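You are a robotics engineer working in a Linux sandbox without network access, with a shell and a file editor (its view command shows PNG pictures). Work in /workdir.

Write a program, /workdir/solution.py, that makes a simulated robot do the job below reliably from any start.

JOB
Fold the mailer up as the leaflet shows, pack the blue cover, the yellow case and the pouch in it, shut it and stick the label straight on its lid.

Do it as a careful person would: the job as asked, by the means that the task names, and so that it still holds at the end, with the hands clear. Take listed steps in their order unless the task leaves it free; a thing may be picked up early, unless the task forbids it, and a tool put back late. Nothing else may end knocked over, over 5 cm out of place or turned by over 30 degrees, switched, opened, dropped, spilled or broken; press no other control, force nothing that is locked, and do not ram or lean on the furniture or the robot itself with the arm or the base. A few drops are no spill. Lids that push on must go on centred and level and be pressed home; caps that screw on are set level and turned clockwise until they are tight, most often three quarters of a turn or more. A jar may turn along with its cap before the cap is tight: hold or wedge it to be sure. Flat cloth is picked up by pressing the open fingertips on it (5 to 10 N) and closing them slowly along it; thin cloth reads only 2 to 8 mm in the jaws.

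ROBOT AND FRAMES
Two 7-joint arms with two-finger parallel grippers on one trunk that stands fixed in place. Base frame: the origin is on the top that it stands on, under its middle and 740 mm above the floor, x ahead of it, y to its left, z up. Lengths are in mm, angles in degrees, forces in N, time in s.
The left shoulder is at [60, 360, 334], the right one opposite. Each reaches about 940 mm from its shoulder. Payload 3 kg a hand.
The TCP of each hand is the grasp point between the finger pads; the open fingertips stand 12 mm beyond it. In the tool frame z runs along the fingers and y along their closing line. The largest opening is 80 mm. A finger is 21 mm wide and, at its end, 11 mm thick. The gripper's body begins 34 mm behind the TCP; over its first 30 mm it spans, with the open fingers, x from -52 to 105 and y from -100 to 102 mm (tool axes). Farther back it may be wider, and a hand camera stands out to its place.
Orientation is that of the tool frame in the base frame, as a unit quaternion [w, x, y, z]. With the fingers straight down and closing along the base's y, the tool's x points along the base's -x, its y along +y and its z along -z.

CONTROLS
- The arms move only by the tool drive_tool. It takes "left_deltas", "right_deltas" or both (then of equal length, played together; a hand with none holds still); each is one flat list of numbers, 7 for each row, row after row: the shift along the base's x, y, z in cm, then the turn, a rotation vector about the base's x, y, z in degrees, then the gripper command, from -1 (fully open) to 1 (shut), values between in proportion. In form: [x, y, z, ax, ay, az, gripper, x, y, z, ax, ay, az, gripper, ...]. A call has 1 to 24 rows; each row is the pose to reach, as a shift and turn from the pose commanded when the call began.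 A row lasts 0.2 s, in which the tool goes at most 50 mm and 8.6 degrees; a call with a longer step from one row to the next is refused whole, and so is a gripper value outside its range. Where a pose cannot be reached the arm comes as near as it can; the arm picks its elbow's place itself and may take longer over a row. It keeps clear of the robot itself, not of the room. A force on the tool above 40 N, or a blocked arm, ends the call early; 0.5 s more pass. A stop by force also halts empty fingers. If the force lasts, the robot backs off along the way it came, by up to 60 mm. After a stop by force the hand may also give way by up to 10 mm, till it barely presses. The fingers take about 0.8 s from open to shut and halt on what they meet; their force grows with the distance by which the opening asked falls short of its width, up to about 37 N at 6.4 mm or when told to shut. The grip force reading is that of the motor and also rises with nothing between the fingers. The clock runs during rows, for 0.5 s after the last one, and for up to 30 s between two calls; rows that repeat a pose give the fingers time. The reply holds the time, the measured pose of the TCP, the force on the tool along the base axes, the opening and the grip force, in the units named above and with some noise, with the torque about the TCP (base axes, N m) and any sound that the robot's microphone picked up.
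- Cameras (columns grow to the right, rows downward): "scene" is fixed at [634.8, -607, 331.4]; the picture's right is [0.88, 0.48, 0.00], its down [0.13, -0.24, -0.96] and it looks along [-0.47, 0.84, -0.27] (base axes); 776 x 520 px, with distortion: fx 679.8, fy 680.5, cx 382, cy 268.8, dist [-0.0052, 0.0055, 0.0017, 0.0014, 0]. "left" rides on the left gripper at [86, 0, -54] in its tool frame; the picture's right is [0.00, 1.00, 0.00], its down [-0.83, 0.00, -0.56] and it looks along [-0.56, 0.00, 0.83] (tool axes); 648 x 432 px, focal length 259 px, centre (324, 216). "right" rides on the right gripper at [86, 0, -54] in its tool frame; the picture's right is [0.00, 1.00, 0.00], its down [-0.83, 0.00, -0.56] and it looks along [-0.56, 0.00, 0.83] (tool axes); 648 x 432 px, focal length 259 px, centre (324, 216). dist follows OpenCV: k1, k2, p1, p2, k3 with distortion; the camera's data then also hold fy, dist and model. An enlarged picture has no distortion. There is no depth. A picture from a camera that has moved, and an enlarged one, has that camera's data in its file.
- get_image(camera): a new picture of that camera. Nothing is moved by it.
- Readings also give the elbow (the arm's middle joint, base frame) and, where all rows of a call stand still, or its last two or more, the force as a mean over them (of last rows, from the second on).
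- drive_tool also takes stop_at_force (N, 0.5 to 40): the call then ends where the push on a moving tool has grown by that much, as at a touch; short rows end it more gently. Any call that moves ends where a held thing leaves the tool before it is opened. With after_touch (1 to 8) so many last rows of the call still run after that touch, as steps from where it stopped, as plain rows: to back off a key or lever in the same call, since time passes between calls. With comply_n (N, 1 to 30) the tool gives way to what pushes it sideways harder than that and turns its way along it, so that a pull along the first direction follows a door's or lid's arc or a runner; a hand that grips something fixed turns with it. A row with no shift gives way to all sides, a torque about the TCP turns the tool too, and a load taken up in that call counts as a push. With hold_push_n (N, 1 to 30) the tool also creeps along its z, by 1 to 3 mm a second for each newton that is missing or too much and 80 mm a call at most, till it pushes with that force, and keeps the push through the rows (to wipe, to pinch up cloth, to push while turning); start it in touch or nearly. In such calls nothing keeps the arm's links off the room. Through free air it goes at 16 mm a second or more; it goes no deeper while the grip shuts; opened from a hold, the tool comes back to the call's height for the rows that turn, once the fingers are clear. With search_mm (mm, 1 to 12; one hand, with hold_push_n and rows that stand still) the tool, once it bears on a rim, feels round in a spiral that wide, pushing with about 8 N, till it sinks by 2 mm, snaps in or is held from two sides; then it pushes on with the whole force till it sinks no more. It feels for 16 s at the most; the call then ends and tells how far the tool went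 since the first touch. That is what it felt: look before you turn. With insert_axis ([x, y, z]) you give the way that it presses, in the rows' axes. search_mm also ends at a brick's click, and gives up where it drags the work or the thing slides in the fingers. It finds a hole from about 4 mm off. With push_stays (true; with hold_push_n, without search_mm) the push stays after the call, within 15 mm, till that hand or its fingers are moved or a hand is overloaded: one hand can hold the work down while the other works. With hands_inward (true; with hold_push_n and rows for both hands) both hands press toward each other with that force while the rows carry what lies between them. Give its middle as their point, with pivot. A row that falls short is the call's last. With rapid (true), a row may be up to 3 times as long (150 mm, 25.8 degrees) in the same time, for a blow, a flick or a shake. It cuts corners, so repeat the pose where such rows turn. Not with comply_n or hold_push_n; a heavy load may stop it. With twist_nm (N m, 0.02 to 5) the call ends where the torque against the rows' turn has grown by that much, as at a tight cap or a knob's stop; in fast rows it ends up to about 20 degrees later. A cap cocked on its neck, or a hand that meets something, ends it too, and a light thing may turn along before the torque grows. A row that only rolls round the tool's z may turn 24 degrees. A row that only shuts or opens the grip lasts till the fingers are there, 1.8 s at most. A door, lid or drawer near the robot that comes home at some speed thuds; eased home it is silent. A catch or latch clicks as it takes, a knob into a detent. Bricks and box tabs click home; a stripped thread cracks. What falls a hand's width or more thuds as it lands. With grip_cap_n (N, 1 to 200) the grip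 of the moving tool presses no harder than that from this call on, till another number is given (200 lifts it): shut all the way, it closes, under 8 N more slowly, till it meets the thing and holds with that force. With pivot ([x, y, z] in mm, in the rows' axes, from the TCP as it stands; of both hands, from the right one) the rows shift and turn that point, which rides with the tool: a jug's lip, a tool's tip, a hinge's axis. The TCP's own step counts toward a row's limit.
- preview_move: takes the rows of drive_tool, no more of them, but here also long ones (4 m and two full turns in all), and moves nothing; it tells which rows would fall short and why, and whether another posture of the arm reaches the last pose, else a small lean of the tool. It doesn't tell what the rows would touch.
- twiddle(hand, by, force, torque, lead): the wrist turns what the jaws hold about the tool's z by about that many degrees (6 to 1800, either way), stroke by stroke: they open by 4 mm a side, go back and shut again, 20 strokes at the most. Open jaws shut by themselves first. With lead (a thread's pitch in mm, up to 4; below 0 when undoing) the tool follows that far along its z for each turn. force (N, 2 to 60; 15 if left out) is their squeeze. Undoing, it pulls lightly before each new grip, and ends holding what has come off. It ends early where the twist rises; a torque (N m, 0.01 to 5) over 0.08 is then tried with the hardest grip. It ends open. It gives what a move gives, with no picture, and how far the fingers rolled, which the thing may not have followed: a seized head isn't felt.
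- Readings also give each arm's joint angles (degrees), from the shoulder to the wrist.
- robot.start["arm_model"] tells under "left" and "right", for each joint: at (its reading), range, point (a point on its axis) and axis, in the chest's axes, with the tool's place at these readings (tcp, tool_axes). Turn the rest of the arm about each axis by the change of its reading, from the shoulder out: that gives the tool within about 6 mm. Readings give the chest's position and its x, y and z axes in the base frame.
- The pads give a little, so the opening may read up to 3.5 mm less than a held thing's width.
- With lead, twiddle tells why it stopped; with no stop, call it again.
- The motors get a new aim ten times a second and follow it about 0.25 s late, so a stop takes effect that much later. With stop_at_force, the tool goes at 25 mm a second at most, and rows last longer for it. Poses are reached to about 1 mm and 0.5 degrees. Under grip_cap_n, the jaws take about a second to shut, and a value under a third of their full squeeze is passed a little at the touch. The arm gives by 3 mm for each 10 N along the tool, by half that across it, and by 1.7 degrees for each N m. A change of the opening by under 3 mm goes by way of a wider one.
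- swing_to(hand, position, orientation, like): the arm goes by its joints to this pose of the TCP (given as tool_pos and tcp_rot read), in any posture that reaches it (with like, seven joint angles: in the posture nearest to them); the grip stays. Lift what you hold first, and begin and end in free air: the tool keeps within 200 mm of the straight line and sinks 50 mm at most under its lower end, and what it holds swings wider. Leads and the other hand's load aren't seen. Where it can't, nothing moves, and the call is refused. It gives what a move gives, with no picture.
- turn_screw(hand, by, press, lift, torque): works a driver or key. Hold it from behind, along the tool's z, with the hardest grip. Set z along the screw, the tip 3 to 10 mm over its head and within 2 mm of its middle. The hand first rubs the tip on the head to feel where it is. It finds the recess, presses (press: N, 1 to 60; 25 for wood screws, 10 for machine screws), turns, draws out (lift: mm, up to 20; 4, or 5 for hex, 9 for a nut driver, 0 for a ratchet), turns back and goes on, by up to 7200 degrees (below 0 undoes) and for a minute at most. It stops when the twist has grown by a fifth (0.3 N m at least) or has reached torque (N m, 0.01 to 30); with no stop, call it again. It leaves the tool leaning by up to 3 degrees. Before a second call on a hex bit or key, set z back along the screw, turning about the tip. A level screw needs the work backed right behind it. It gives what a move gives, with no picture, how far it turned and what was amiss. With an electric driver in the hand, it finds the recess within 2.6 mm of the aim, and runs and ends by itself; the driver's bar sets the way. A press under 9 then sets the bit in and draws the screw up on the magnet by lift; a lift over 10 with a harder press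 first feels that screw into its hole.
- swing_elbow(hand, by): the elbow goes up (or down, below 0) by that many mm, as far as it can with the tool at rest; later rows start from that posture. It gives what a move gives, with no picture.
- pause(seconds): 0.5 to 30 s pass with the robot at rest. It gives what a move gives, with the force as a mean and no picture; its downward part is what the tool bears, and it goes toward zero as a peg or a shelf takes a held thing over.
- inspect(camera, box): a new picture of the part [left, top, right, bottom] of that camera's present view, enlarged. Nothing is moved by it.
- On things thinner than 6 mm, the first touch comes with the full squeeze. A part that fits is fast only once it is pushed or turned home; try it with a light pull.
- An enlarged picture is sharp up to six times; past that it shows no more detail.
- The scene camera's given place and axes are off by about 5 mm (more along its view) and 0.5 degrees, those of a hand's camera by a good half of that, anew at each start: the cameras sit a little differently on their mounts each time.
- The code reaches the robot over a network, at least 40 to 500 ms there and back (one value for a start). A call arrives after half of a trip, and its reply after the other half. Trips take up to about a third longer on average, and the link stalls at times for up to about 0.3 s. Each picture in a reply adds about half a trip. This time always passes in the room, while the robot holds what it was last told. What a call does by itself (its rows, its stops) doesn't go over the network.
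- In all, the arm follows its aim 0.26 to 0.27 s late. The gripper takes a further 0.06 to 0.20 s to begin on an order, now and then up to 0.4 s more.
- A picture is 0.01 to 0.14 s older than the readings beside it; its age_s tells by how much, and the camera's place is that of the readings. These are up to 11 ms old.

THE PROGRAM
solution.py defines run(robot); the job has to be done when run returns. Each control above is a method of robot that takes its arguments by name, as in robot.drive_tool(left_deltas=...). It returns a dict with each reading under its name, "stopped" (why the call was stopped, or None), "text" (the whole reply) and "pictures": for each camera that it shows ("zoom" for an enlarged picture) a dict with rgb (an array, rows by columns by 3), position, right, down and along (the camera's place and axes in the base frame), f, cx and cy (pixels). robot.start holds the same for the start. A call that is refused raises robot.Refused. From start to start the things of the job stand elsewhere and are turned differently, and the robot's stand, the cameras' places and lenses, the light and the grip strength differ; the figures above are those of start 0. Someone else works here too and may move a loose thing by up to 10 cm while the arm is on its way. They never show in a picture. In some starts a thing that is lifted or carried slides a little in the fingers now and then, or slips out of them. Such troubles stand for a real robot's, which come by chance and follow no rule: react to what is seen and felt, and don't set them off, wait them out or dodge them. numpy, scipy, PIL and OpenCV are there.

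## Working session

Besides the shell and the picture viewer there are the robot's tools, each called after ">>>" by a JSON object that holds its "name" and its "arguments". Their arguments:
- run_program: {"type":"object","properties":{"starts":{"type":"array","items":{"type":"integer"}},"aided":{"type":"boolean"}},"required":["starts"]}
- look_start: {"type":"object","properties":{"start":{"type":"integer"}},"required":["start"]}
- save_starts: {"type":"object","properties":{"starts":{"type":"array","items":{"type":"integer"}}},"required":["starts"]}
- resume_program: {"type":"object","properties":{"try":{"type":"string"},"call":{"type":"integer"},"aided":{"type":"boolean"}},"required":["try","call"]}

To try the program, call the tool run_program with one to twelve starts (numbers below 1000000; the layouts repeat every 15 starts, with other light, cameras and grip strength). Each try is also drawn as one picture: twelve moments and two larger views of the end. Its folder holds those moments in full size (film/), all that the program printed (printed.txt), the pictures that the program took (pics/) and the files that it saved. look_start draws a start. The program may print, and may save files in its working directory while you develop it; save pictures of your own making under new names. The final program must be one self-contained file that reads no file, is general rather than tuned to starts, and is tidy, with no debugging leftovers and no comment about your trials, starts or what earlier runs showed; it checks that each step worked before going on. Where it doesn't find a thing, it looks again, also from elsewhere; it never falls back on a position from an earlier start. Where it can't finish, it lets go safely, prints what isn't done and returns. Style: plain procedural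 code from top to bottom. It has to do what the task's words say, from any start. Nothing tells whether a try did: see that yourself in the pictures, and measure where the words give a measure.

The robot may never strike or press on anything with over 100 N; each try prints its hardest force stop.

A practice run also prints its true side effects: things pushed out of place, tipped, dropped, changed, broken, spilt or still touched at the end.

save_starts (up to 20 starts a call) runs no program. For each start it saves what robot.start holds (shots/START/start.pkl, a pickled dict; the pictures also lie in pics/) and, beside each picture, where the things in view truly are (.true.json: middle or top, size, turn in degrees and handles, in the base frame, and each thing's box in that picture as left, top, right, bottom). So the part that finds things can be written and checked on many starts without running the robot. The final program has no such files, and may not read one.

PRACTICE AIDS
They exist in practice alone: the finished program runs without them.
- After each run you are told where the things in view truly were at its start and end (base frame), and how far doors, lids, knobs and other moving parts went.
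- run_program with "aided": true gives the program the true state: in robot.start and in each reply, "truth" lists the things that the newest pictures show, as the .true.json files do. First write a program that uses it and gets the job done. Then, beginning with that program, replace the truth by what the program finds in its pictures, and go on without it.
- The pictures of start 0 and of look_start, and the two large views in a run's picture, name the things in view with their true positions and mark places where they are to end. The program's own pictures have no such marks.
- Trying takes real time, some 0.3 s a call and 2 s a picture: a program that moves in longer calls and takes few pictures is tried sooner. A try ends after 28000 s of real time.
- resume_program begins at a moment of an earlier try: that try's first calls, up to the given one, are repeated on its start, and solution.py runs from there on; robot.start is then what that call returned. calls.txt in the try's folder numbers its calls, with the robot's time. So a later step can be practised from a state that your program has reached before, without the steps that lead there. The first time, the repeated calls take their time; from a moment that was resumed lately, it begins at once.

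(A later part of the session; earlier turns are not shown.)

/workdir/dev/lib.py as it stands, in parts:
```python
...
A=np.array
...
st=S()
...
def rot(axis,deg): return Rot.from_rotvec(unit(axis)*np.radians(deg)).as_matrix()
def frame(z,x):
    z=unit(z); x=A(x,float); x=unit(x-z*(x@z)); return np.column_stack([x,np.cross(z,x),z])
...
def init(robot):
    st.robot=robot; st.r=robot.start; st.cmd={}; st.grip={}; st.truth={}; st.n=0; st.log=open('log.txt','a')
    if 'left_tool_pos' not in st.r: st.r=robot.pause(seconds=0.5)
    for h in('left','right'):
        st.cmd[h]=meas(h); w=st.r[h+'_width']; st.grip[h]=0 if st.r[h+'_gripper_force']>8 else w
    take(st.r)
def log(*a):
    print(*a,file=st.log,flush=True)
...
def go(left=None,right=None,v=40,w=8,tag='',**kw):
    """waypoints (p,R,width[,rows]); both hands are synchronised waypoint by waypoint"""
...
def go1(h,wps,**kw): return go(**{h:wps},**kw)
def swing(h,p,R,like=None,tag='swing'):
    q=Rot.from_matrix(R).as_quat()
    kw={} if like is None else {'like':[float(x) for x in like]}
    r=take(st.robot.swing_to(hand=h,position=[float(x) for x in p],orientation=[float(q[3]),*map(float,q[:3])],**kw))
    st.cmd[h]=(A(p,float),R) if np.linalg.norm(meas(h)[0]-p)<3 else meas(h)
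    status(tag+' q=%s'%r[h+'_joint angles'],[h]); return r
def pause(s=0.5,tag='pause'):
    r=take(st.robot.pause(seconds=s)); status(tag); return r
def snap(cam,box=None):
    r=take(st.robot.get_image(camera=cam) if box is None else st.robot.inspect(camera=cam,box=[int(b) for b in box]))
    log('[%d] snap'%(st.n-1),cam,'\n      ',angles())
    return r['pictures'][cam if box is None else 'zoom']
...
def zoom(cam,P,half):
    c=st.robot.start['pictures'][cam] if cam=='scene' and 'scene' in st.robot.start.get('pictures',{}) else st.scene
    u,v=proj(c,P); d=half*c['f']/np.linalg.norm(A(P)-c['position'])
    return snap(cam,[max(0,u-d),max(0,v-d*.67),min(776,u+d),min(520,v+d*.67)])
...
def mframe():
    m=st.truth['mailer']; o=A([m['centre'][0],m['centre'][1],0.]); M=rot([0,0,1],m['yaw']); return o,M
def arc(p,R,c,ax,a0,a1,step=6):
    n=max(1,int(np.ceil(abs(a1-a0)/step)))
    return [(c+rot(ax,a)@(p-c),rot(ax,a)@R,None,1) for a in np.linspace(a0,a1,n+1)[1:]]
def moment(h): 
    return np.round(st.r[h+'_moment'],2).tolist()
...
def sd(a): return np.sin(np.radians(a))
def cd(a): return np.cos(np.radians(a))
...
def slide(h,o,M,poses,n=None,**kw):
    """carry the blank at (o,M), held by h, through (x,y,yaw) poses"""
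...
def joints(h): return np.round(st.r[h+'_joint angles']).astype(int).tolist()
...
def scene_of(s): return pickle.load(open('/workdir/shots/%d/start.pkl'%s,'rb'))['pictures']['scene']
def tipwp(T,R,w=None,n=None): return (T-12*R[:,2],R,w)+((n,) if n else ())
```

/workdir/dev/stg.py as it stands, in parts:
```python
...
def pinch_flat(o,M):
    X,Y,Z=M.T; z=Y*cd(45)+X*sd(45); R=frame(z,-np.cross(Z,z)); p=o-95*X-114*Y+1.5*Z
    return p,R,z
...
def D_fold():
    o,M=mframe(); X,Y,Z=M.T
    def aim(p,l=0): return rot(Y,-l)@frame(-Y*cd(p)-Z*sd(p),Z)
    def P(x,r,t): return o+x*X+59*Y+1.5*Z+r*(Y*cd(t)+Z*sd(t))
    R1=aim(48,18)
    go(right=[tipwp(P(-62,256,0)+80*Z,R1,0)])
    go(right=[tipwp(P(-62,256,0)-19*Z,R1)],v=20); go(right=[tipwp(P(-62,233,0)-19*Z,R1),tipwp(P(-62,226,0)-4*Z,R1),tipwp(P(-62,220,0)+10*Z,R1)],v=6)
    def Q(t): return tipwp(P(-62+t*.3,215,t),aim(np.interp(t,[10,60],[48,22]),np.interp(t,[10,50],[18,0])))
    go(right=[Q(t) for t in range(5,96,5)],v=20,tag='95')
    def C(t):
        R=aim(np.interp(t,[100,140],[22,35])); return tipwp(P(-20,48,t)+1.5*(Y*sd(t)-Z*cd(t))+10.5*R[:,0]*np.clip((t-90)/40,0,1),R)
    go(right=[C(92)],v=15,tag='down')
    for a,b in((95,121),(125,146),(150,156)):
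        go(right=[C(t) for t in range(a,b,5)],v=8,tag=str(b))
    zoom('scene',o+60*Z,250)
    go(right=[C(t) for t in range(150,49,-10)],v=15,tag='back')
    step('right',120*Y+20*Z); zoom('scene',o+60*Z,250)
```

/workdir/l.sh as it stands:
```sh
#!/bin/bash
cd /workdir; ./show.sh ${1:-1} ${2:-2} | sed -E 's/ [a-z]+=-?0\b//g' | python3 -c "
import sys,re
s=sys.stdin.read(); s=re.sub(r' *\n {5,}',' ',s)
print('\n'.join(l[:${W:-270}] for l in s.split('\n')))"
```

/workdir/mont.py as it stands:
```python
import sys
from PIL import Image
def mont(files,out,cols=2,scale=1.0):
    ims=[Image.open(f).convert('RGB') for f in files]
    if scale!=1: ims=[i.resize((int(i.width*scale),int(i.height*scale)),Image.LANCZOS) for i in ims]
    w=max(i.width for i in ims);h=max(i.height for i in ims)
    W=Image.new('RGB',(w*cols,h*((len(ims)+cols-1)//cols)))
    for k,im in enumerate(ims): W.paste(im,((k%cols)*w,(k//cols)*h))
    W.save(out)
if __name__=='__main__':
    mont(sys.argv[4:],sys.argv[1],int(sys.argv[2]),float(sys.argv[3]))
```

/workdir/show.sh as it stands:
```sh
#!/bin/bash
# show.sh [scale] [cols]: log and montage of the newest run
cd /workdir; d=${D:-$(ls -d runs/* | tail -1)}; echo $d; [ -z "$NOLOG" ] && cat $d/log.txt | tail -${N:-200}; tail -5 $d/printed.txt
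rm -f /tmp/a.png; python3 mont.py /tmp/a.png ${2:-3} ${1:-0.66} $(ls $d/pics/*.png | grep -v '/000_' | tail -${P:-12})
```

```bash
cd /workdir; sed -i 's#^rm -f /tmp/a.png; python3 mont.py#rm -f /tmp/a.png; ls $d/pics/*.png >/dev/null 2>\&1 \&\& python3 mont.py#; s#tail -${P:-12})#tail -${P:-12}) 2>/dev/null#' show.sh; cat > solution.py <<'EOF'
import sys; sys.path.insert(0,'/workdir/dev')
from stg import *
def run(robot):
    init(robot); st.scene=scene_of(11)
    o,M=mframe(); X,Y,Z=M.T
    def aim(p,l=0): return rot(Y,-l)@frame(-Y*cd(p)-Z*sd(p),Z)
    def P(x,r,t): return o+x*X+59*Y+1.5*Z+r*(Y*cd(t)+Z*sd(t))
    def C(t):
        R=aim(np.interp(t,[100,140],[22,35])); return tipwp(P(-20,48,t)+1.5*(Y*sd(t)-Z*cd(t))+10.5*R[:,0]*np.clip((t-90)/40,0,1),R)
    for k,d in enumerate([[],[4],[8],[16],[30,30]]):
        if k: go(right=[C(t) for t in range(70,151,10)],v=20,tag='fold')
        for s in d: pause(s)
        go(right=[C(t) for t in range(140,49,-10)]+[(C(50)[0]+80*Y-5*Z,None),(None,None,None,3)],v=20,tag='back')
EOF
```

```text
(no output)
```

>>> {"name": "resume_program", "arguments": {"try": "025_start11", "call": 20, "aided": true}}

```text
start 11: the program ran to its end; ended at 174 s after 14 calls; force stops 0; side effects: order box is still touched; picture: runs/027_start11/film.png
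truly, at the start (base frame, mm): mailer middle [254.0, 264.0, 2.0], turned 91.0 degrees; blue cover middle [135.0, -120.0, 14.0], turned 88.0 degrees; mailer inside top [250.0, 263.0, 3.0], turned 91.0 degrees; yellow case middle [212.0, -122.0, 14.0], turned 88.0 degrees; pouch middle [285.0, -124.0, 14.0], turned 88.0 degrees; label middle [233.0, 601.0, 75.0], turned 101.0 degrees; mailer right front ear middle [341.0, 397.0, 2.0], turned to -0.0 degrees (shut 90.0, open 0.0); mailer right inner wall middle [250.0, 473.0, 2.0], turned to 0.0 degrees (shut 90.0, open 0.0); mailer right wall top middle [251.0, 438.0, 2.0], turned to 0.0 degrees (shut 90.0, open 0.0); mailer right outer wall middle [251.0, 403.0, 2.0], turned to -0.0 degrees (shut 90.0, open 0.0); mailer front wall middle [345.0, 265.0, 2.0], turned to -0.0 degrees (shut 90.0, open 0.0); label feeder middle [196.0, 594.0, 38.0], turned 101.0 degrees; mailer left front ear middle [346.0, 134.0, 2.0], turned to -0.0 degrees (shut 90.0, open 0.0); mailer right back ear middle [162.0, 393.0, 2.0], turned to 0.0 degrees (shut 90.0, open 0.0)
truly, at the end (base frame, mm): mailer middle [317.0, 336.0, 1.0], turned -178.0 degrees; blue cover middle [135.0, -120.0, 14.0], turned 89.0 degrees; mailer inside top [317.0, 332.0, 3.0], turned -178.0 degrees; yellow case middle [212.0, -121.0, 14.0], turned 89.0 degrees; pouch middle [285.0, -123.0, 14.0], turned 89.0 degrees; label middle [233.0, 601.0, 75.0], turned 101.0 degrees; mailer front wall middle [313.0, 426.0, 2.0], turned to 0.2 degrees (shut 90.0, open 0.0); mailer back wall middle [319.0, 271.0, 33.0], turned to 79.6 degrees (shut 90.0, open 0.0); mailer lid middle [321.0, 240.0, 115.0], turned to -15.9 degrees (shut 90.0, open 0.0); mailer right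 outer wall middle [177.0, 330.0, 2.0], turned to -0.0 degrees (shut 90.0, open 0.0); mailer right back ear middle [188.0, 264.0, 31.0], turned to -4.7 degrees (shut 90.0, open 0.0); mailer left front ear middle [445.0, 430.0, 2.0], turned to 0.4 degrees (shut 90.0, open 0.0); mailer left outer wall middle [457.0, 341.0, 1.0], turned to -0.1 degrees (shut 90.0, open 0.0); mailer left lid wing middle [441.0, 244.0, 116.0], turned to 0.1 degrees (shut 90.0, open 0.0); mailer right wall top middle [142.0, 329.0, 2.0], turned to -0.0 degrees (shut 90.0, open 0.0); mailer tuck flap middle [322.0, 203.0, 192.0], turned to 0.5 degrees (shut 90.0, open 0.0)
truly, parts that move: mailer right front ear turns from 90 (shut) to 0 (open) degrees: -0 at the start, -0 to -0 on the way, -0 at the end; mailer right inner wall turns from 90 (shut) to 0 (open) degrees: 0 at the start, 0 to 0 on the way, 0 at the end; mailer right wall top turns from 90 (shut) to 0 (open) degrees: 0 at the start, 0 to 0 on the way, -0 at the end; mailer right outer wall turns from 90 (shut) to 0 (open) degrees: -0 at the start, -0 to -0 on the way, -0 at the end; mailer front wall turns from 90 (shut) to 0 (open) degrees: -0 at the start, -0 to 0.2 on the way, 0.2 at the end; mailer left front ear turns from 90 (shut) to 0 (open) degrees: -0 at the start, -0 to 0.5 on the way, 0.4 at the end; mailer right back ear turns from 90 (shut) to 0 (open) degrees: 0 at the start, -16.4 to 0 on the way, -4.7 at the end; mailer back wall turns from 90 (shut) to 0 (open) degrees: 142.3 at the start, 66.8 to 142.3 on the way, 79.6 at the end
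```

```bash
cd /workdir; ./l.sh 2>&1| cut -d'|' -f1,3
```

```text
runs/027_start11
   resync right [-0.8  7.  -4.8]
[1 t54] back | R [334.2, 158.9, 32.0] F[0.2, 0.6, 2.3] w0.0 M[315, 333, 1] y-180 t0 bw=67 lbe=-3 l=-13 rbe=-3 tft=1
[2 t57] fold | R [334.2, 307.0, 46.3] F[-3.9, -17.7, 13.7] w0.0 M[316, 334, 1] y-179 t0 bw=141 lbe=-12 l=-34 rbe=-12 tft=1
[3 t62] pause | R [334.9, 308.2, 46.0] F[-2.5, -14.6, 12.7] w0.0 M[316, 335, 1] y-179 t0 bw=142 lbe=-16 l=-36 rbe=-16 tft=1
[4 t66] back | R [333.6, 150.6, 36.5] F[-0.2, -0.4, -0.2] w0.0 M[316, 334, 1] y-179 t0 bw=78 lbe=-5 l=-16 rbe=-5
[5 t69] fold | R [335.0, 306.3, 46.0] F[-2.8, -16.2, 11.8] w0.0 M[316, 334, 1] y-179 t0 bw=141 lbe=-13 l=-34 rbe=-13
[6 t78] pause | R [335.7, 307.9, 45.6] F[-0.8, -13.8, 10.7] w0.0 M[316, 335, 1] y-179 t0 bw=142 lbe=-16 l=-35 rbe=-16
[7 t82] back | R [332.8, 150.7, 36.0] F[-0.2, -0.3, 0.2] w0.0 M[316, 335, 1] y-179 t0 bw=80 lbe=-5 l=-16 rbe=-5
[8 t85] fold | R [334.9, 306.3, 46.2] F[-2.5, -14.3, 12.9] w0.0 M[316, 335, 1] y-179 t0 bw=141 lbe=-12 l=-33 rbe=-12
[9 t102] pause | R [335.9, 308.0, 45.7] F[-1.2, -10.9, 11.3] w0.0 M[317, 336, 1] y-178 t0 bw=141 lbe=-14 l=-34 rbe=-14
[10 t106] back | R [333.3, 151.1, 34.2] F[-0.3, -0.3, 0.0] w0.0 M[317, 335, 1] y-178 t0 bw=80 lbe=-5 l=-16 rbe=-5
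[11 t109] fold | R [334.2, 307.3, 46.8] F[-1.5, -13.3, 12.4] w0.0 M[317, 335, 1] y-178 t0 bw=140 lbe=-11 l=-32 rbe=-11
[12 t140] pause | R [335.0, 308.3, 47.0] F[0.0, -10.1, 10.7] w0.0 M[317, 336, 1] y-178 t0 bw=141 lbe=-13 l=-33 rbe=-13
[13 t170] pause | R [335.1, 308.5, 47.2] F[0.7, -9.0, 10.7] w0.0 M[317, 336, 1] y-178 t0 bw=140 lbe=-13 l=-33 rbe=-13
[14 t174] back | R [333.4, 150.1, 34.3] F[-0.2, -0.3, 0.2] w0.0 M[317, 336, 1] y-178 t0 bw=80 lbe=-5 l=-16 rbe=-5
```

```bash
cd /workdir
python3 - <<'EOF'
s=open('/workdir/dev/stg.py').read()
s=s.replace("""tipwp(P(-62,226,0)-4*Z,R1),tipwp(P(-62,220,0)+10*Z,R1)]""","""tipwp(P(-62,231,0)+4*Z,R1),tipwp(P(-62,222,4),R1)]""").replace("for t in range(5,96,5)],v=20,tag='95')","for t in range(10,96,5)],v=20,tag='95')")
a=s.index("    for a,b in((95,121)")
s=s[:a]+"""    go(right=[C(t) for t in range(95,151,5)],v=10,tag='150'); pause(8)
    go(right=[C(t) for t in range(140,49,-10)]+[(C(50)[0]+90*Y+10*Z,None)],v=20,tag='back')
def E_back():
    o,M=mframe(); X,Y,Z=M.T
    p,R=st.cmd['left']
    go(left=[(p-30*R[:,2],R),(p-60*Y+100*Z+A([30,0,0]),R)],right=[(None,None),(st.cmd['right'][0]+A([60,-100,120]),None)])
    p,R,z=pinch_flat(o,M)
    swing('left',p-60*z+120*Z+A([40,0,0]),R,like=[60,50,-20,110,-30,130,-96])
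    go(left=[(p-50*z+A([20,0,0]),R,30),(p-30*z,R,30)]); go(left=[(p,R,30)],v=10); go(left=[(p,R,0,3)])
    o,M=slide('left',o,M,[(315,270,130),(305,250,110)]); X,Y,Z=M.T
    p,R=st.cmd['left']; log(joints('left'))
    go(left=[(p,R,30,3),(p-40*R[:,2]+A([10,0,0]),R)])
def E_front():
    o,M=mframe(); X,Y,Z=M.T
    R=frame(Y,X); p=o+60*X-104*Y+1.5*Z
    go(left=[(p-60*Y-70*X,R,30),(p-45*Y,R,30)]); go(left=[(p,R,30)],v=10); go(left=[(p,R,0,3)])
    go(left=arc(p,R,o-59*Y+1.5*Z,-X,0,90,5),tag='F90'); log(joints('left'))
def ear(h,o,M,s,t,th):
    X,Y,Z=M.T; out=s*X; u=cd(th)*t*Y+sd(th)*Z; m=sd(th)*t*Y-cd(th)*Z
    H=o+105*out+t*59*Y+1.5*Z; R=frame(-out*cd(28)-u*sd(28),u)
    def W(a,lead,w=40,up=0,n=None): return tipwp(H+a*out+(lead+29.2)*m+30*u+up*Z,R,w,n)
    go1(h,[W(75,20,up=15)],tag='ear'); go1(h,[W(25,20)],v=20)
    go1(h,[W(25,-5),W(18,-25),W(8,-35),W(-13,-35)],v=8,tag='sweep')
    go1(h,[W(-13,-35,14.5,n=4)],tag='squeeze'); pause(6)
    go1(h,[W(-13,-35,40,n=3),W(20,-35),W(75,-35,up=15)],v=15,tag='out'); log(joints(h))
def wall(h,o,M,s,stop=99):
    X,Y,Z=M.T; out=s*X; H=o+108*out+1.5*Z-3*Y; w=42
    def d(a): return out*cd(a)+Z*sd(a)
    def pose(lead,E,w=w,n=None):
        R=frame(-d(E),-Y); return tipwp(lead+(9.2+w/2)*d(E-90),R,w,n)
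    def lift(w1,c,E):
        Q=H+63.5*d(w1)+6.5*d(w1+c/2)+60*d(w1+c)-1.5*d(w1+c+90)
        return pose(Q-22*d(max(w1+c,E)),E)
    def back(z,E,w=w,a=2.5,n=None):
        return tipwp(H+a*out+z*Z-w/2*d(E-90),frame(-d(E),-Y),w,n)
    go1(h,[pose(H+150*out+80*Z,50)],tag='wall'); log(joints(h))
    go1(h,[pose(H+146*out-28*Z,50)],v=20); go1(h,[pose(H+117*out-28*Z,50)],v=10)
    K=A([(0,0),(10,8),(30,20),(60,38),(85,54)])
    go1(h,[lift(a,np.interp(a,*K.T),50) for a in range(0,41,5)],v=12,tag='w40')
    go1(h,[lift(a,np.interp(a,*K.T),50) for a in range(45,86,5)],v=12,tag='w85')
    go1(h,[back(54,55,a=4),back(48,65)],v=6,w=4,tag='over')
    go1(h,[back(38,80),back(25,90)],v=6,w=4,tag='down'); log(joints(h))
    go1(h,[back(25,90,x,n=2) for x in(36,30,24,18)],tag='close')
    go1(h,[back(25,90,12,n=2),back(25,90,7,a=0.5,n=4)],tag='squeeze')
EOF
python3 - <<'EOF'
EOF
echo
```

```text
  File "<stdin>", line 4
    s=s[:a]+"""    go(right=[C(t) for t in range(95,151,5)],v=10,tag='150'); pause(8)
            ^
SyntaxError: unterminated triple-quoted string literal (detected at line 47)
```

```bash
cd /workdir; python3 - <<'EOF'
s=open('/workdir/dev/stg.py').read()
s=s.replace("tipwp(P(-62,226,0)-4*Z,R1),tipwp(P(-62,220,0)+10*Z,R1)]","tipwp(P(-62,231,0)+4*Z,R1),tipwp(P(-62,222,4),R1)]").replace("for t in range(5,96,5)],v=20,tag='95')","for t in range(10,96,5)],v=20,tag='95')")
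open('/workdir/dev/stg.py','w').write(s[:s.index("    for a,b in((95,121)")])
EOF
cat >> dev/stg.py <<'EOF'
    go(right=[C(t) for t in range(95,151,5)],v=10,tag='150'); pause(8)
    go(right=[C(t) for t in range(140,49,-10)]+[(C(50)[0]+90*Y+10*Z,None)],v=20,tag='back')
def E_back():
    o,M=mframe(); X,Y,Z=M.T
    p,R=st.cmd['left']
    go(left=[(p-30*R[:,2],R),(p-60*Y+100*Z+A([30,0,0]),R)],right=[(None,None),(st.cmd['right'][0]+A([60,-100,120]),None)])
    p,R,z=pinch_flat(o,M)
    swing('left',p-60*z+120*Z+A([40,0,0]),R,like=[60,50,-20,110,-30,130,-96])
    go(left=[(p-50*z+A([20,0,0]),R,30),(p-30*z,R,30)]); go(left=[(p,R,30)],v=10); go(left=[(p,R,0,3)])
    o,M=slide('left',o,M,[(315,270,130),(305,250,110)]); X,Y,Z=M.T
    p,R=st.cmd['left']; log(joints('left'))
    go(left=[(p,R,30,3),(p-40*R[:,2]+A([10,0,0]),R)])
def E_front():
    o,M=mframe(); X,Y,Z=M.T
    R=frame(Y,X); p=o+60*X-104*Y+1.5*Z
    go(left=[(p-60*Y-70*X,R,30),(p-45*Y,R,30)]); go(left=[(p,R,30)],v=10); go(left=[(p,R,0,3)])
    go(left=arc(p,R,o-59*Y+1.5*Z,-X,0,90,5),tag='F90'); log(joints('left'))
def ear(h,o,M,s,t,th):
    X,Y,Z=M.T; out=s*X; u=cd(th)*t*Y+sd(th)*Z; m=sd(th)*t*Y-cd(th)*Z
    H=o+105*out+t*59*Y+1.5*Z; R=frame(-out*cd(28)-u*sd(28),u)
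    def W(a,lead,w=40,up=0,n=None): return tipwp(H+a*out+(lead+29.2)*m+30*u+up*Z,R,w,n)
    go1(h,[W(75,20,up=15)],tag='ear'); go1(h,[W(25,20)],v=20)
    go1(h,[W(25,-5),W(18,-25),W(8,-35),W(-13,-35)],v=8,tag='sweep')
    go1(h,[W(-13,-35,14.5,n=4)],tag='squeeze'); pause(6)
    go1(h,[W(-13,-35,40,n=3),W(20,-35),W(75,-35,up=15)],v=15,tag='out'); log(joints(h))
def wall(h,o,M,s):
    X,Y,Z=M.T; out=s*X; H=o+108*out+1.5*Z-3*Y; w=42
    def d(a): return out*cd(a)+Z*sd(a)
    def pose(lead,E,w=w,n=None):
        R=frame(-d(E),-Y); return tipwp(lead+(9.2+w/2)*d(E-90),R,w,n)
    def lift(w1,c,E):
        Q=H+63.5*d(w1)+6.5*d(w1+c/2)+60*d(w1+c)-1.5*d(w1+c+90)
        return pose(Q-22*d(max(w1+c,E)),E)
    def back(z,E,w=w,a=2.5,n=None):
        return tipwp(H+a*out+z*Z-w/2*d(E-90),frame(-d(E),-Y),w,n)
    go1(h,[pose(H+150*out+80*Z,50)],tag='wall'); log(joints(h))
    go1(h,[pose(H+146*out-28*Z,50)],v=20); go1(h,[pose(H+117*out-28*Z,50)],v=10)
    K=A([(0,0),(10,8),(30,20),(60,38),(85,54)])
    go1(h,[lift(a,np.interp(a,*K.T),50) for a in range(0,41,5)],v=12,tag='w40')
    go1(h,[lift(a,np.interp(a,*K.T),50) for a in range(45,86,5)],v=12,tag='w85')
    go1(h,[back(54,55,a=4),back(48,65)],v=6,w=4,tag='over')
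    go1(h,[back(38,80),back(25,90)],v=6,w=4,tag='down'); log(joints(h))
    go1(h,[back(25,90,x,n=2) for x in(36,30,24,18)],tag='close')
    go1(h,[back(25,90,12,n=2),back(25,90,7,a=0.5,n=4)],tag='squeeze')
EOF
cat > solution.py <<'EOF'
import sys; sys.path.insert(0,'/workdir/dev')
from stg import *
def run(robot):
    init(robot); st.scene=scene_of(11)
    D_fold(); E_back(); E_front(); zoom('scene',A([300,250,50]),250)
EOF
cat runs/025_start11/calls.txt | sed -n 8,14p
```

```text
8 19.9 s drive_tool
9 25.3 s swing_to
10 26.6 s drive_tool
11 28.4 s drive_tool
12 30.1 s drive_tool
13 34.3 s drive_tool
14 35.9 s drive_tool
```

>>> {"name": "resume_program", "arguments": {"try": "025_start11", "call": 12, "aided": true}}

```text
start 11: the program ran to its end; ended at 85 s after 20 calls; force stops 3, the hardest at 50 N; side effects: none; picture: runs/028_start11/film.png
truly, at the start (base frame, mm): mailer middle [254.0, 264.0, 2.0], turned 91.0 degrees; blue cover middle [135.0, -120.0, 14.0], turned 88.0 degrees; mailer inside top [250.0, 263.0, 3.0], turned 91.0 degrees; yellow case middle [212.0, -122.0, 14.0], turned 88.0 degrees; pouch middle [285.0, -124.0, 14.0], turned 88.0 degrees; label middle [233.0, 601.0, 75.0], turned 101.0 degrees; mailer right front ear middle [341.0, 397.0, 2.0], turned to -0.0 degrees (shut 90.0, open 0.0); mailer right inner wall middle [250.0, 473.0, 2.0], turned to 0.0 degrees (shut 90.0, open 0.0); mailer right wall top middle [251.0, 438.0, 2.0], turned to 0.0 degrees (shut 90.0, open 0.0); mailer right outer wall middle [251.0, 403.0, 2.0], turned to -0.0 degrees (shut 90.0, open 0.0); mailer front wall middle [345.0, 265.0, 2.0], turned to -0.0 degrees (shut 90.0, open 0.0); label feeder middle [196.0, 594.0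, 38.0], turned 101.0 degrees; mailer left front ear middle [346.0, 134.0, 2.0], turned to -0.0 degrees (shut 90.0, open 0.0); mailer right back ear middle [162.0, 393.0, 2.0], turned to 0.0 degrees (shut 90.0, open 0.0)
truly, at the end (base frame, mm): mailer middle [287.0, 205.0, 2.0], turned 126.0 degrees; blue cover middle [135.0, -120.0, 14.0], turned 88.0 degrees; mailer inside top [284.0, 202.0, 3.0], turned 126.0 degrees; yellow case middle [212.0, -122.0, 14.0], turned 88.0 degrees; pouch middle [285.0, -124.0, 14.0], turned 88.0 degrees; label middle [233.0, 601.0, 75.0], turned 101.0 degrees; mailer front wall middle [360.0, 257.0, 2.0], turned to -0.3 degrees (shut 90.0, open 0.0); mailer right front ear middle [283.0, 363.0, 2.0], turned to 0.1 degrees (shut 90.0, open 0.0); mailer left lid wing middle [268.0, 43.0, 111.0], turned to 0.1 degrees (shut 90.0, open 0.0); mailer right outer wall middle [205.0, 318.0, 2.0], turned to 0.4 degrees (shut 90.0, open 0.0); mailer left back ear middle [308.0, 58.0, 30.0], turned to -1.0 degrees (shut 90.0, open 0.0); mailer left inner wall middle [409.0, 35.0, 2.0], turned to -0.0 degrees (shut 90.0, open 0.0); mailer left wall top middle [389.0, 63.0, 2.0], turned to -0.0 degrees (shut 90.0, open 0.0); mailer left outer wall middle [369.0, 91.0, 2.0], turned to 0.4 degrees (shut 90.0, open 0.0); mailer right wall top middle [185.0, 347.0, 2.0], turned to 0.1 degrees (shut 90.0, open 0.0); mailer left front ear middle [436.0, 150.0, 1.0], turned to -0.5 degrees (shut 90.0, open 0.0)
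truly, parts that move: mailer right front ear turns from 90 (shut) to 0 (open) degrees: -0 at the start, -0 to 0.1 on the way, 0.1 at the end; mailer right inner wall turns from 90 (shut) to 0 (open) degrees: 0 at the start, 0 to 0 on the way, 0 at the end; mailer right wall top turns from 90 (shut) to 0 (open) degrees: 0 at the start, 0 to 0.1 on the way, 0.1 at the end; mailer right outer wall turns from 90 (shut) to 0 (open) degrees: -0 at the start, -0.1 to 0.4 on the way, 0.4 at the end; mailer front wall turns from 90 (shut) to 0 (open) degrees: -0 at the start, -0.3 to 0.2 on the way, -0.3 at the end; mailer left front ear turns from 90 (shut) to 0 (open) degrees: -0 at the start, -0.5 to 0.6 on the way, -0.5 at the end; mailer right back ear turns from 90 (shut) to 0 (open) degrees: 0 at the start, -9.3 to 0.1 on the way, -1 at the end; mailer left wall top turns from 90 (shut) to 0 (open) degrees: 0 at the start, 0 to 0 on the way, -0 at the end
```

```bash
cd /workdir; ./l.sh 2>&1
```

```text
runs/028_start11
[1 t33]  | L [300.9, 368.9, 17.5] F[-2.1, 7.6, 24.9] w59.6 | R [378.1, 8.5, 90.3] F[-0.1, 0.4, 0.0] w0.0 M[315, 333, 1] y-180 t0
[2 t36]  | L [300.8, 368.8, 17.7] F[-1.0, 6.7, 24.5] w59.6 | R [378.0, 10.6, -9.5] F[0.7, -0.1, -0.9] w0.0 M[315, 333, 1] y-180 t0
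[3 t38]  | L [301.0, 369.1, 17.6] F[-1.3, 8.1, 24.7] w59.6 | R [381.3, 38.0, 25.4] F[1.8, -13.4, 1.4] w0.0 M[316, 333, 1] y-179 t0 bw=4 l=6 tft=2
[4 t43] 95 | L [300.3, 368.2, 17.5] F[-2.3, 5.4, 26.3] w59.6 | R [348.1, 281.8, 221.3] F[1.2, -0.5, 0.5] w0.0 M[314, 332, 1] y179 t0 bw=83 l=18 tft=3
[5 t46] down | L [300.4, 367.9, 17.5] F[-1.8, 4.5, 24.8] w59.6 | R [334.4, 261.6, 53.2] F[-0.4, -2.3, 1.9] w0.0 M[314, 332, 1] y179 t0 bw=96 l=7
[6 t49] 150 | L [300.9, 369.1, 17.4] F[-1.4, 7.8, 24.9] w59.6 | R [336.6, 302.8, 46.6] F[0.4, -18.8, 11.7] w0.0 M[315, 333, 1] y-180 t0 bw=139 lbe=-7 l=-29 rbe=-7
[7 t57] pause | L [301.0, 369.9, 17.5] F[-1.4, 9.0, 24.5] w59.7 | R [337.0, 304.7, 46.2] F[1.8, -15.5, 11.4] w0.0 M[316, 335, 1] y-179 t0 bw=139 lbe=-9 l=-30 rbe=-9
[8 t61] back | L [301.1, 369.3, 17.3] F[-1.8, 8.3, 25.4] w59.7 | R [336.5, 139.0, 54.2] F[0.0, 0.1, 0.5] w0.0 M[316, 334, 1] y-179 t0 bw=78 l=-14 rbe=-1
   resync left [-2.7 -4.8 -9.1]
[9 t63]  | L [327.1, 424.5, 108.5] F[-0.8, -0.4, 0.4] w59.6 | R [394.9, 40.5, 172.0] F[-0.3, 0.9, 0.4] w0.0 M[315, 334, 2] y-179 t0 bw=78 lbe=-1 l=-14
[10 t68] swing q=[-7.2, 62.9, -28.4, 77.3, 35.5, 138.5, -89.4] | L [490.3, 492.5, 121.5] F[-0.6, -0.2, 0.6] w59.6 M[315, 334, 2] y-179 t0 bw=78 lbe=-1 l=-14
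[11 t70]  | L [430.2, 472.7, 4.8] F[0.7, 0.1, 0.1] w29.8 | R [395.0, 40.3, 171.8] F[0.5, -0.1, -0.9] w0.0 M[315, 334, 2] y-179 t0 bw=78 lbe=-1 l=-14
[12 t71]  | L [410.3, 451.2, 2.2] F[0.0, -0.2, 0.9] w29.8 | R [394.9, 40.2, 171.8] F[0.4, -0.3, -0.1] w0.0 M[315, 334, 2] y-179 t0 bw=78 lbe=-1 l=-14
[13 t73]  | L [410.0, 451.0, 2.1] F[0.3, -0.1, 0.2] w2.8 | R [394.9, 40.3, 171.8] F[-0.0, 0.2, -0.0] w0.0 M[315, 334, 2] y-179 t0 bw=77 lbe=-1 l=-14
[14 t77] slide | L [446.1, 198.0, 1.9] F[7.3, -7.5, 0.5] w2.8 | R [394.8, 40.1, 171.7] F[0.8, -0.4, 1.2] w0.0 M[296, 214, 2] y123 t0 bw=72 lbe=-1 lfe=1 l=-14
[31, 75, -12, 69, 8, 128, -97]
[15 t79]  | L [489.4, 183.3, 3.2] F[0.0, 0.7, 0.0] w29.5 | R [394.8, 40.3, 171.8] F[0.1, -0.1, 0.1] w0.0 M[287, 205, 2] y126 t0 bw=72 lbe=-1 l=-14
[16 t82]  | L [372.9, 342.5, 0.9] F[0.0, 0.1, -0.2] w29.5 | R [394.9, 40.4, 171.7] F[0.4, 1.1, -0.6] w0.0 M[287, 205, 2] y126 t0 lbe=-1
[17 t83]  | L [365.4, 336.2, 1.8] F[1.8, 0.0, 0.8] w29.5 | R [394.9, 40.1, 171.7] F[-0.3, 0.3, -0.2] w0.0 STOP:stopped in row 5 (left hand): the force on the tool passed its limit at 50 N (the readings are from after the stop); the commanded pose is now the mea M[287, 2
[18 t84]  | L [365.8, 334.8, -1.9] F[0.2, 1.3, -0.3] w7.0 | R [394.6, 40.0, 171.7] F[-0.3, 0.4, -0.4] w0.0 STOP:stopped in row 3 (left hand): the force on the tool passed its limit at 41 N (the readings are from after the stop); the commanded pose is now the mea M[287, 
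[19 t85] F90 | L [365.6, 334.5, 0.3] F[1.0, 0.8, -0.2] w2.0 | R [394.6, 40.0, 171.7] F[-0.4, 0.8, 0.0] w0.0 STOP:stopped in row 2 (left hand): the force on the tool passed its limit at 40 N (the readings are from after the stop); the commanded pose is now the mea M[287,
[13, 58, -23, 111, 37, 108, -99]
[20] snap scene M[287, 205, 2] y126 t0 lbe=-1
```

View /workdir/runs/028_start11/film.png

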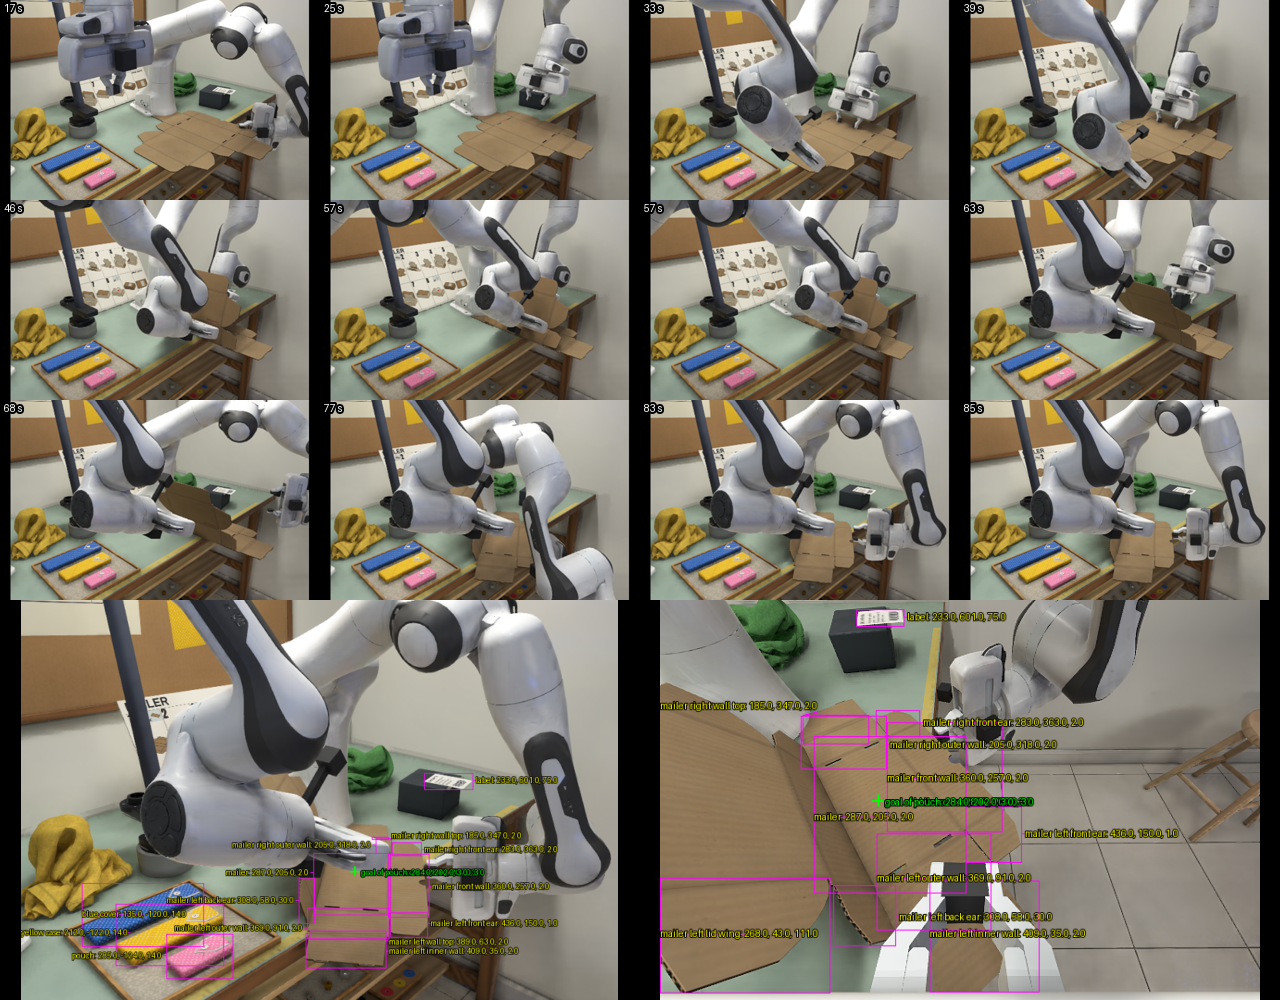

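```bash
cd /workdir; cat > solution.py <<'EOF'
import sys; sys.path.insert(0,'/workdir/dev')
from stg import *
def run(robot):
    init(robot); st.scene=scene_of(11); st.grip['left']=0
    o,M=mframe()
    go(right=[(A([400,-150,330]),None)])
    for q in [(315,322,170),(315,309,160),(315,296,150),(315,283,140),(315,270,130),(310,260,120),(305,250,110)]:
        o,M=slide('left',o,M,[q]); log(q,moment('left'))
    snap('scene')
EOF
```

```text
(no output)
```

>>> {"name": "resume_program", "arguments": {"try": "028_start11", "call": 25, "aided": true}}

```text
start 11: the program ran to its end; ended at 83 s after 9 calls; force stops 0; side effects: order box front is still touched; order box left front ear is still touched; order box right dust is still touched; order box right back ear is still touched; picture: runs/029_start11/film.png
truly, at the start (base frame, mm): mailer middle [254.0, 264.0, 2.0], turned 91.0 degrees; blue cover middle [135.0, -120.0, 14.0], turned 88.0 degrees; mailer inside top [250.0, 263.0, 3.0], turned 91.0 degrees; yellow case middle [212.0, -122.0, 14.0], turned 88.0 degrees; pouch middle [285.0, -124.0, 14.0], turned 88.0 degrees; label middle [233.0, 601.0, 75.0], turned 101.0 degrees; mailer right front ear middle [341.0, 397.0, 2.0], turned to -0.0 degrees (shut 90.0, open 0.0); mailer right inner wall middle [250.0, 473.0, 2.0], turned to 0.0 degrees (shut 90.0, open 0.0); mailer right wall top middle [251.0, 438.0, 2.0], turned to 0.0 degrees (shut 90.0, open 0.0); mailer right outer wall middle [251.0, 403.0, 2.0], turned to -0.0 degrees (shut 90.0, open 0.0); mailer front wall middle [345.0, 265.0, 2.0], turned to -0.0 degrees (shut 90.0, open 0.0); label feeder middle [196.0, 594.0, 38.0], turned 101.0 degrees; mailer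 left front ear middle [346.0, 134.0, 2.0], turned to -0.0 degrees (shut 90.0, open 0.0); mailer right back ear middle [162.0, 393.0, 2.0], turned to 0.0 degrees (shut 90.0, open 0.0)
truly, at the end (base frame, mm): mailer middle [299.0, 215.0, 3.0], turned 122.0 degrees; blue cover middle [135.0, -120.0, 14.0], turned 88.0 degrees; mailer inside top [295.0, 213.0, 4.0], turned 122.0 degrees; yellow case middle [212.0, -122.0, 14.0], turned 88.0 degrees; pouch middle [285.0, -124.0, 14.0], turned 88.0 degrees; mailer left front ear middle [444.0, 152.0, 3.0], turned to 0.4 degrees (shut 90.0, open 0.0); mailer front wall middle [375.0, 264.0, 4.0], turned to -0.5 degrees (shut 90.0, open 0.0); mailer left outer wall middle [374.0, 97.0, 2.0], turned to 0.6 degrees (shut 90.0, open 0.0); mailer left wall top middle [392.0, 68.0, 2.0], turned to -0.0 degrees (shut 90.0, open 0.0); mailer left inner wall middle [410.0, 39.0, 2.0], turned to -0.0 degrees (shut 90.0, open 0.0); mailer left back ear middle [311.0, 68.0, 30.0], turned to -1.0 degrees (shut 90.0, open 0.0); mailer back wall middle [241.0, 179.0, 32.0], turned to 72.6 degrees (shut 90.0, open 0.0); mailer right front ear middle [304.0, 374.0, 5.0], turned to 0.1 degrees (shut 90.0, open 0.0); mailer left lid wing middle [271.0, 55.0, 111.0], turned to 0.1 degrees (shut 90.0, open 0.0); mailer right outer wall middle [224.0, 334.0, 4.0], turned to -0.0 degrees (shut 90.0, open 0.0); mailer lid middle [207.0, 156.0, 111.0], turned to -14.1 degrees (shut 90.0, open 0.0)
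truly, parts that move: mailer right front ear turns from 90 (shut) to 0 (open) degrees: -0 at the start, -0 to 0.1 on the way, 0.1 at the end; mailer right inner wall turns from 90 (shut) to 0 (open) degrees: 0 at the start, 0 to 0 on the way, 0 at the end; mailer right wall top turns from 90 (shut) to 0 (open) degrees: 0 at the start, 0 to 0 on the way, 0 at the end; mailer right outer wall turns from 90 (shut) to 0 (open) degrees: -0 at the start, -0.1 to -0 on the way, -0 at the end; mailer front wall turns from 90 (shut) to 0 (open) degrees: -0 at the start, -0.5 to 0.2 on the way, -0.5 at the end; mailer left front ear turns from 90 (shut) to 0 (open) degrees: -0 at the start, -0.5 to 0.7 on the way, 0.4 at the end; mailer right back ear turns from 90 (shut) to 0 (open) degrees: 0 at the start, -9.8 to 0.1 on the way, -1 at the end; mailer left wall top turns from 90 (shut) to 0 (open) degrees: 0 at the start, 0 to 0 on the way, -0 at the end
```

```bash
cd /workdir; ./l.sh 2>&1 | sed -E 's/\| R [^M]*//'
```

```text
runs/029_start11
[1 t74]  | L [410.5, 451.1, 2.4] F[-0.1, 0.2, 0.1] w2.6 M[315, 335, 2] y-179 t0 bw=76 lbe=-1 l=-14
[2 t76] slide | L [429.9, 417.7, 1.8] F[-0.2, -0.3, -0.4] w2.6 M[315, 322, 2] y170 t0 bw=76 lbe=-1 l=-14
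(315, 322, 170) [-0.04, 0.02, 0.03]
[3 t77] slide | L [444.3, 383.1, 1.0] F[-0.9, 1.0, 0.4] w2.6 M[314, 308, 2] y160 t0 bw=75 lbe=-1
(315, 309, 160) [0.05, -0.06, 0.01]
[4 t78] slide | L [455.8, 346.2, 1.6] F[1.4, -1.4, 0.5] w2.6 M[317, 290, 2] y152 t0 bw=74 lbe=-1
(315, 296, 150) [0.05, 0.15, 0.38]
[5 t79] slide | L [462.1, 306.9, 1.2] F[1.6, -0.9, 0.5] w2.6 M[316, 271, 2] y144 t1 bw=72 lbe=-1
(315, 283, 140) [0.07, 0.03, 0.35]
[6 t80] slide | L [463.9, 267.2, 0.6] F[1.2, -1.4, -1.0] w2.6 M[314, 252, 2] y136 t0 bw=71 lbe=-1 lfe=1
(315, 270, 130) [0.06, 0.06, 0.39]
[7 t82] slide | L [459.4, 231.9, 1.6] F[3.0, -4.1, 0.2] w2.6 M[309, 236, 3] y128 t1 bw=71 lbe=-1 lfe=1
(310, 260, 120) [0.23, 0.08, 1.0]
[8 t83] slide | L [448.4, 196.0, 2.8] F[6.9, -6.5, -0.5] w2.6 M[299, 215, 3] y122 t1 bw=73 lbe=-1 low=1
(305, 250, 110) [0.1, 0.05, 1.58]
[9] snap scene M[299, 215, 3] y122 t1 bw=73 lbe=-1 low=1 l=-14
```

```bash
cd /workdir; sed -i "s/\[(315,270,130),(305,250,110)\]/[(345,320,170),(358,270,135),(355,252,115),(320,250,100)]/; s/st.cmd\['right'\]\[0\]+A(\[60,-100,120\])/A([400,-100,300])/" dev/stg.py; cat > solution.py <<'EOF'
import sys; sys.path.insert(0,'/workdir/dev')
from stg import *
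def run(robot):
    init(robot); st.scene=scene_of(11); st.grip['left']=0
    o,M=mframe()
    o,M=slide('left',o,M,[(345,320,170),(358,270,135),(355,252,115),(320,250,100)]); X,Y,Z=M.T
    p,R=st.cmd['left']; log(joints('left'))
    go(left=[(p,R,30,3),(p-40*R[:,2]+A([10,0,0]),R)])
    o,M=mframe()
    E_front()
    ear('right',o,M,-1,-1,90); ear('right',o,M,-1,1,85); snap('right')
EOF
```

```text
(no output)
```

>>> {"name": "resume_program", "arguments": {"try": "029_start11", "call": 26, "aided": true}}

```text
start 11: the program ran to its end; ended at 126 s after 19 calls; force stops 1, the hardest at 43 N; side effects: order box front is still touched; picture: runs/030_start11/film.png
truly, at the start (base frame, mm): mailer middle [254.0, 264.0, 2.0], turned 91.0 degrees; blue cover middle [135.0, -120.0, 14.0], turned 88.0 degrees; mailer inside top [250.0, 263.0, 3.0], turned 91.0 degrees; yellow case middle [212.0, -122.0, 14.0], turned 88.0 degrees; pouch middle [285.0, -124.0, 14.0], turned 88.0 degrees; label middle [233.0, 601.0, 75.0], turned 101.0 degrees; mailer right front ear middle [341.0, 397.0, 2.0], turned to -0.0 degrees (shut 90.0, open 0.0); mailer right inner wall middle [250.0, 473.0, 2.0], turned to 0.0 degrees (shut 90.0, open 0.0); mailer right wall top middle [251.0, 438.0, 2.0], turned to 0.0 degrees (shut 90.0, open 0.0); mailer right outer wall middle [251.0, 403.0, 2.0], turned to -0.0 degrees (shut 90.0, open 0.0); mailer front wall middle [345.0, 265.0, 2.0], turned to -0.0 degrees (shut 90.0, open 0.0); label feeder middle [196.0, 594.0, 38.0], turned 101.0 degrees; mailer left front ear middle [346.0, 134.0, 2.0], turned to -0.0 degrees (shut 90.0, open 0.0); mailer right back ear middle [162.0, 393.0, 2.0], turned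 to 0.0 degrees (shut 90.0, open 0.0)
truly, at the end (base frame, mm): mailer middle [318.0, 260.0, 3.0], turned 99.0 degrees; blue cover middle [135.0, -120.0, 14.0], turned 88.0 degrees; mailer inside top [314.0, 259.0, 4.0], turned 99.0 degrees; yellow case middle [212.0, -122.0, 14.0], turned 88.0 degrees; pouch middle [285.0, -124.0, 14.0], turned 88.0 degrees; mailer front wall middle [376.0, 269.0, 36.0], turned to 88.5 degrees (shut 90.0, open 0.0); mailer left inner wall middle [349.0, 53.0, 5.0], turned to 1.3 degrees (shut 90.0, open 0.0); mailer right front ear middle [356.0, 398.0, 35.0], turned to 0.1 degrees (shut 90.0, open 0.0); mailer left wall top middle [344.0, 87.0, 4.0], turned to 1.1 degrees (shut 90.0, open 0.0); mailer left back ear middle [285.0, 133.0, 38.0], turned to 53.7 degrees (shut 90.0, open 0.0); mailer left outer wall middle [339.0, 121.0, 3.0], turned to 0.3 degrees (shut 90.0, open 0.0); mailer right outer wall middle [296.0, 398.0, 3.0], turned to 0.7 degrees (shut 90.0, open 0.0); mailer left lid wing middle [231.0, 130.0, 115.0], turned to 37.9 degrees (shut 90.0, open 0.0); mailer left front ear middle [366.0, 159.0, 35.0], turned to 86.7 degrees (shut 90.0, open 0.0); mailer right wall top middle [291.0, 433.0, 4.0], turned to 0.1 degrees (shut 90.0, open 0.0); mailer back wall middle [247.0, 249.0, 31.0], turned to 68.8 degrees (shut 90.0, open 0.0)
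truly, parts that move: mailer right front ear turns from 90 (shut) to 0 (open) degrees: -0 at the start, -0 to 0.1 on the way, 0.1 at the end; mailer right inner wall turns from 90 (shut) to 0 (open) degrees: 0 at the start, 0 to 0 on the way, -0 at the end; mailer right wall top turns from 90 (shut) to 0 (open) degrees: 0 at the start, 0 to 0.1 on the way, 0.1 at the end; mailer right outer wall turns from 90 (shut) to 0 (open) degrees: -0 at the start, -0 to 1.3 on the way, 0.7 at the end; mailer front wall turns from 90 (shut) to 0 (open) degrees: -0 at the start, -0.5 to 90.5 on the way, 88.5 at the end; mailer left front ear turns from 90 (shut) to 0 (open) degrees: -0 at the start, -0.5 to 148.3 on the way, 86.7 at the end; mailer right back ear turns from 90 (shut) to 0 (open) degrees: 0 at the start, -1 to 0 on the way, -0.9 at the end; mailer left outer wall turns from 90 (shut) to 0 (open) degrees: -0.2 at the start, -3 to 0.5 on the way, 0.3 at the end
```

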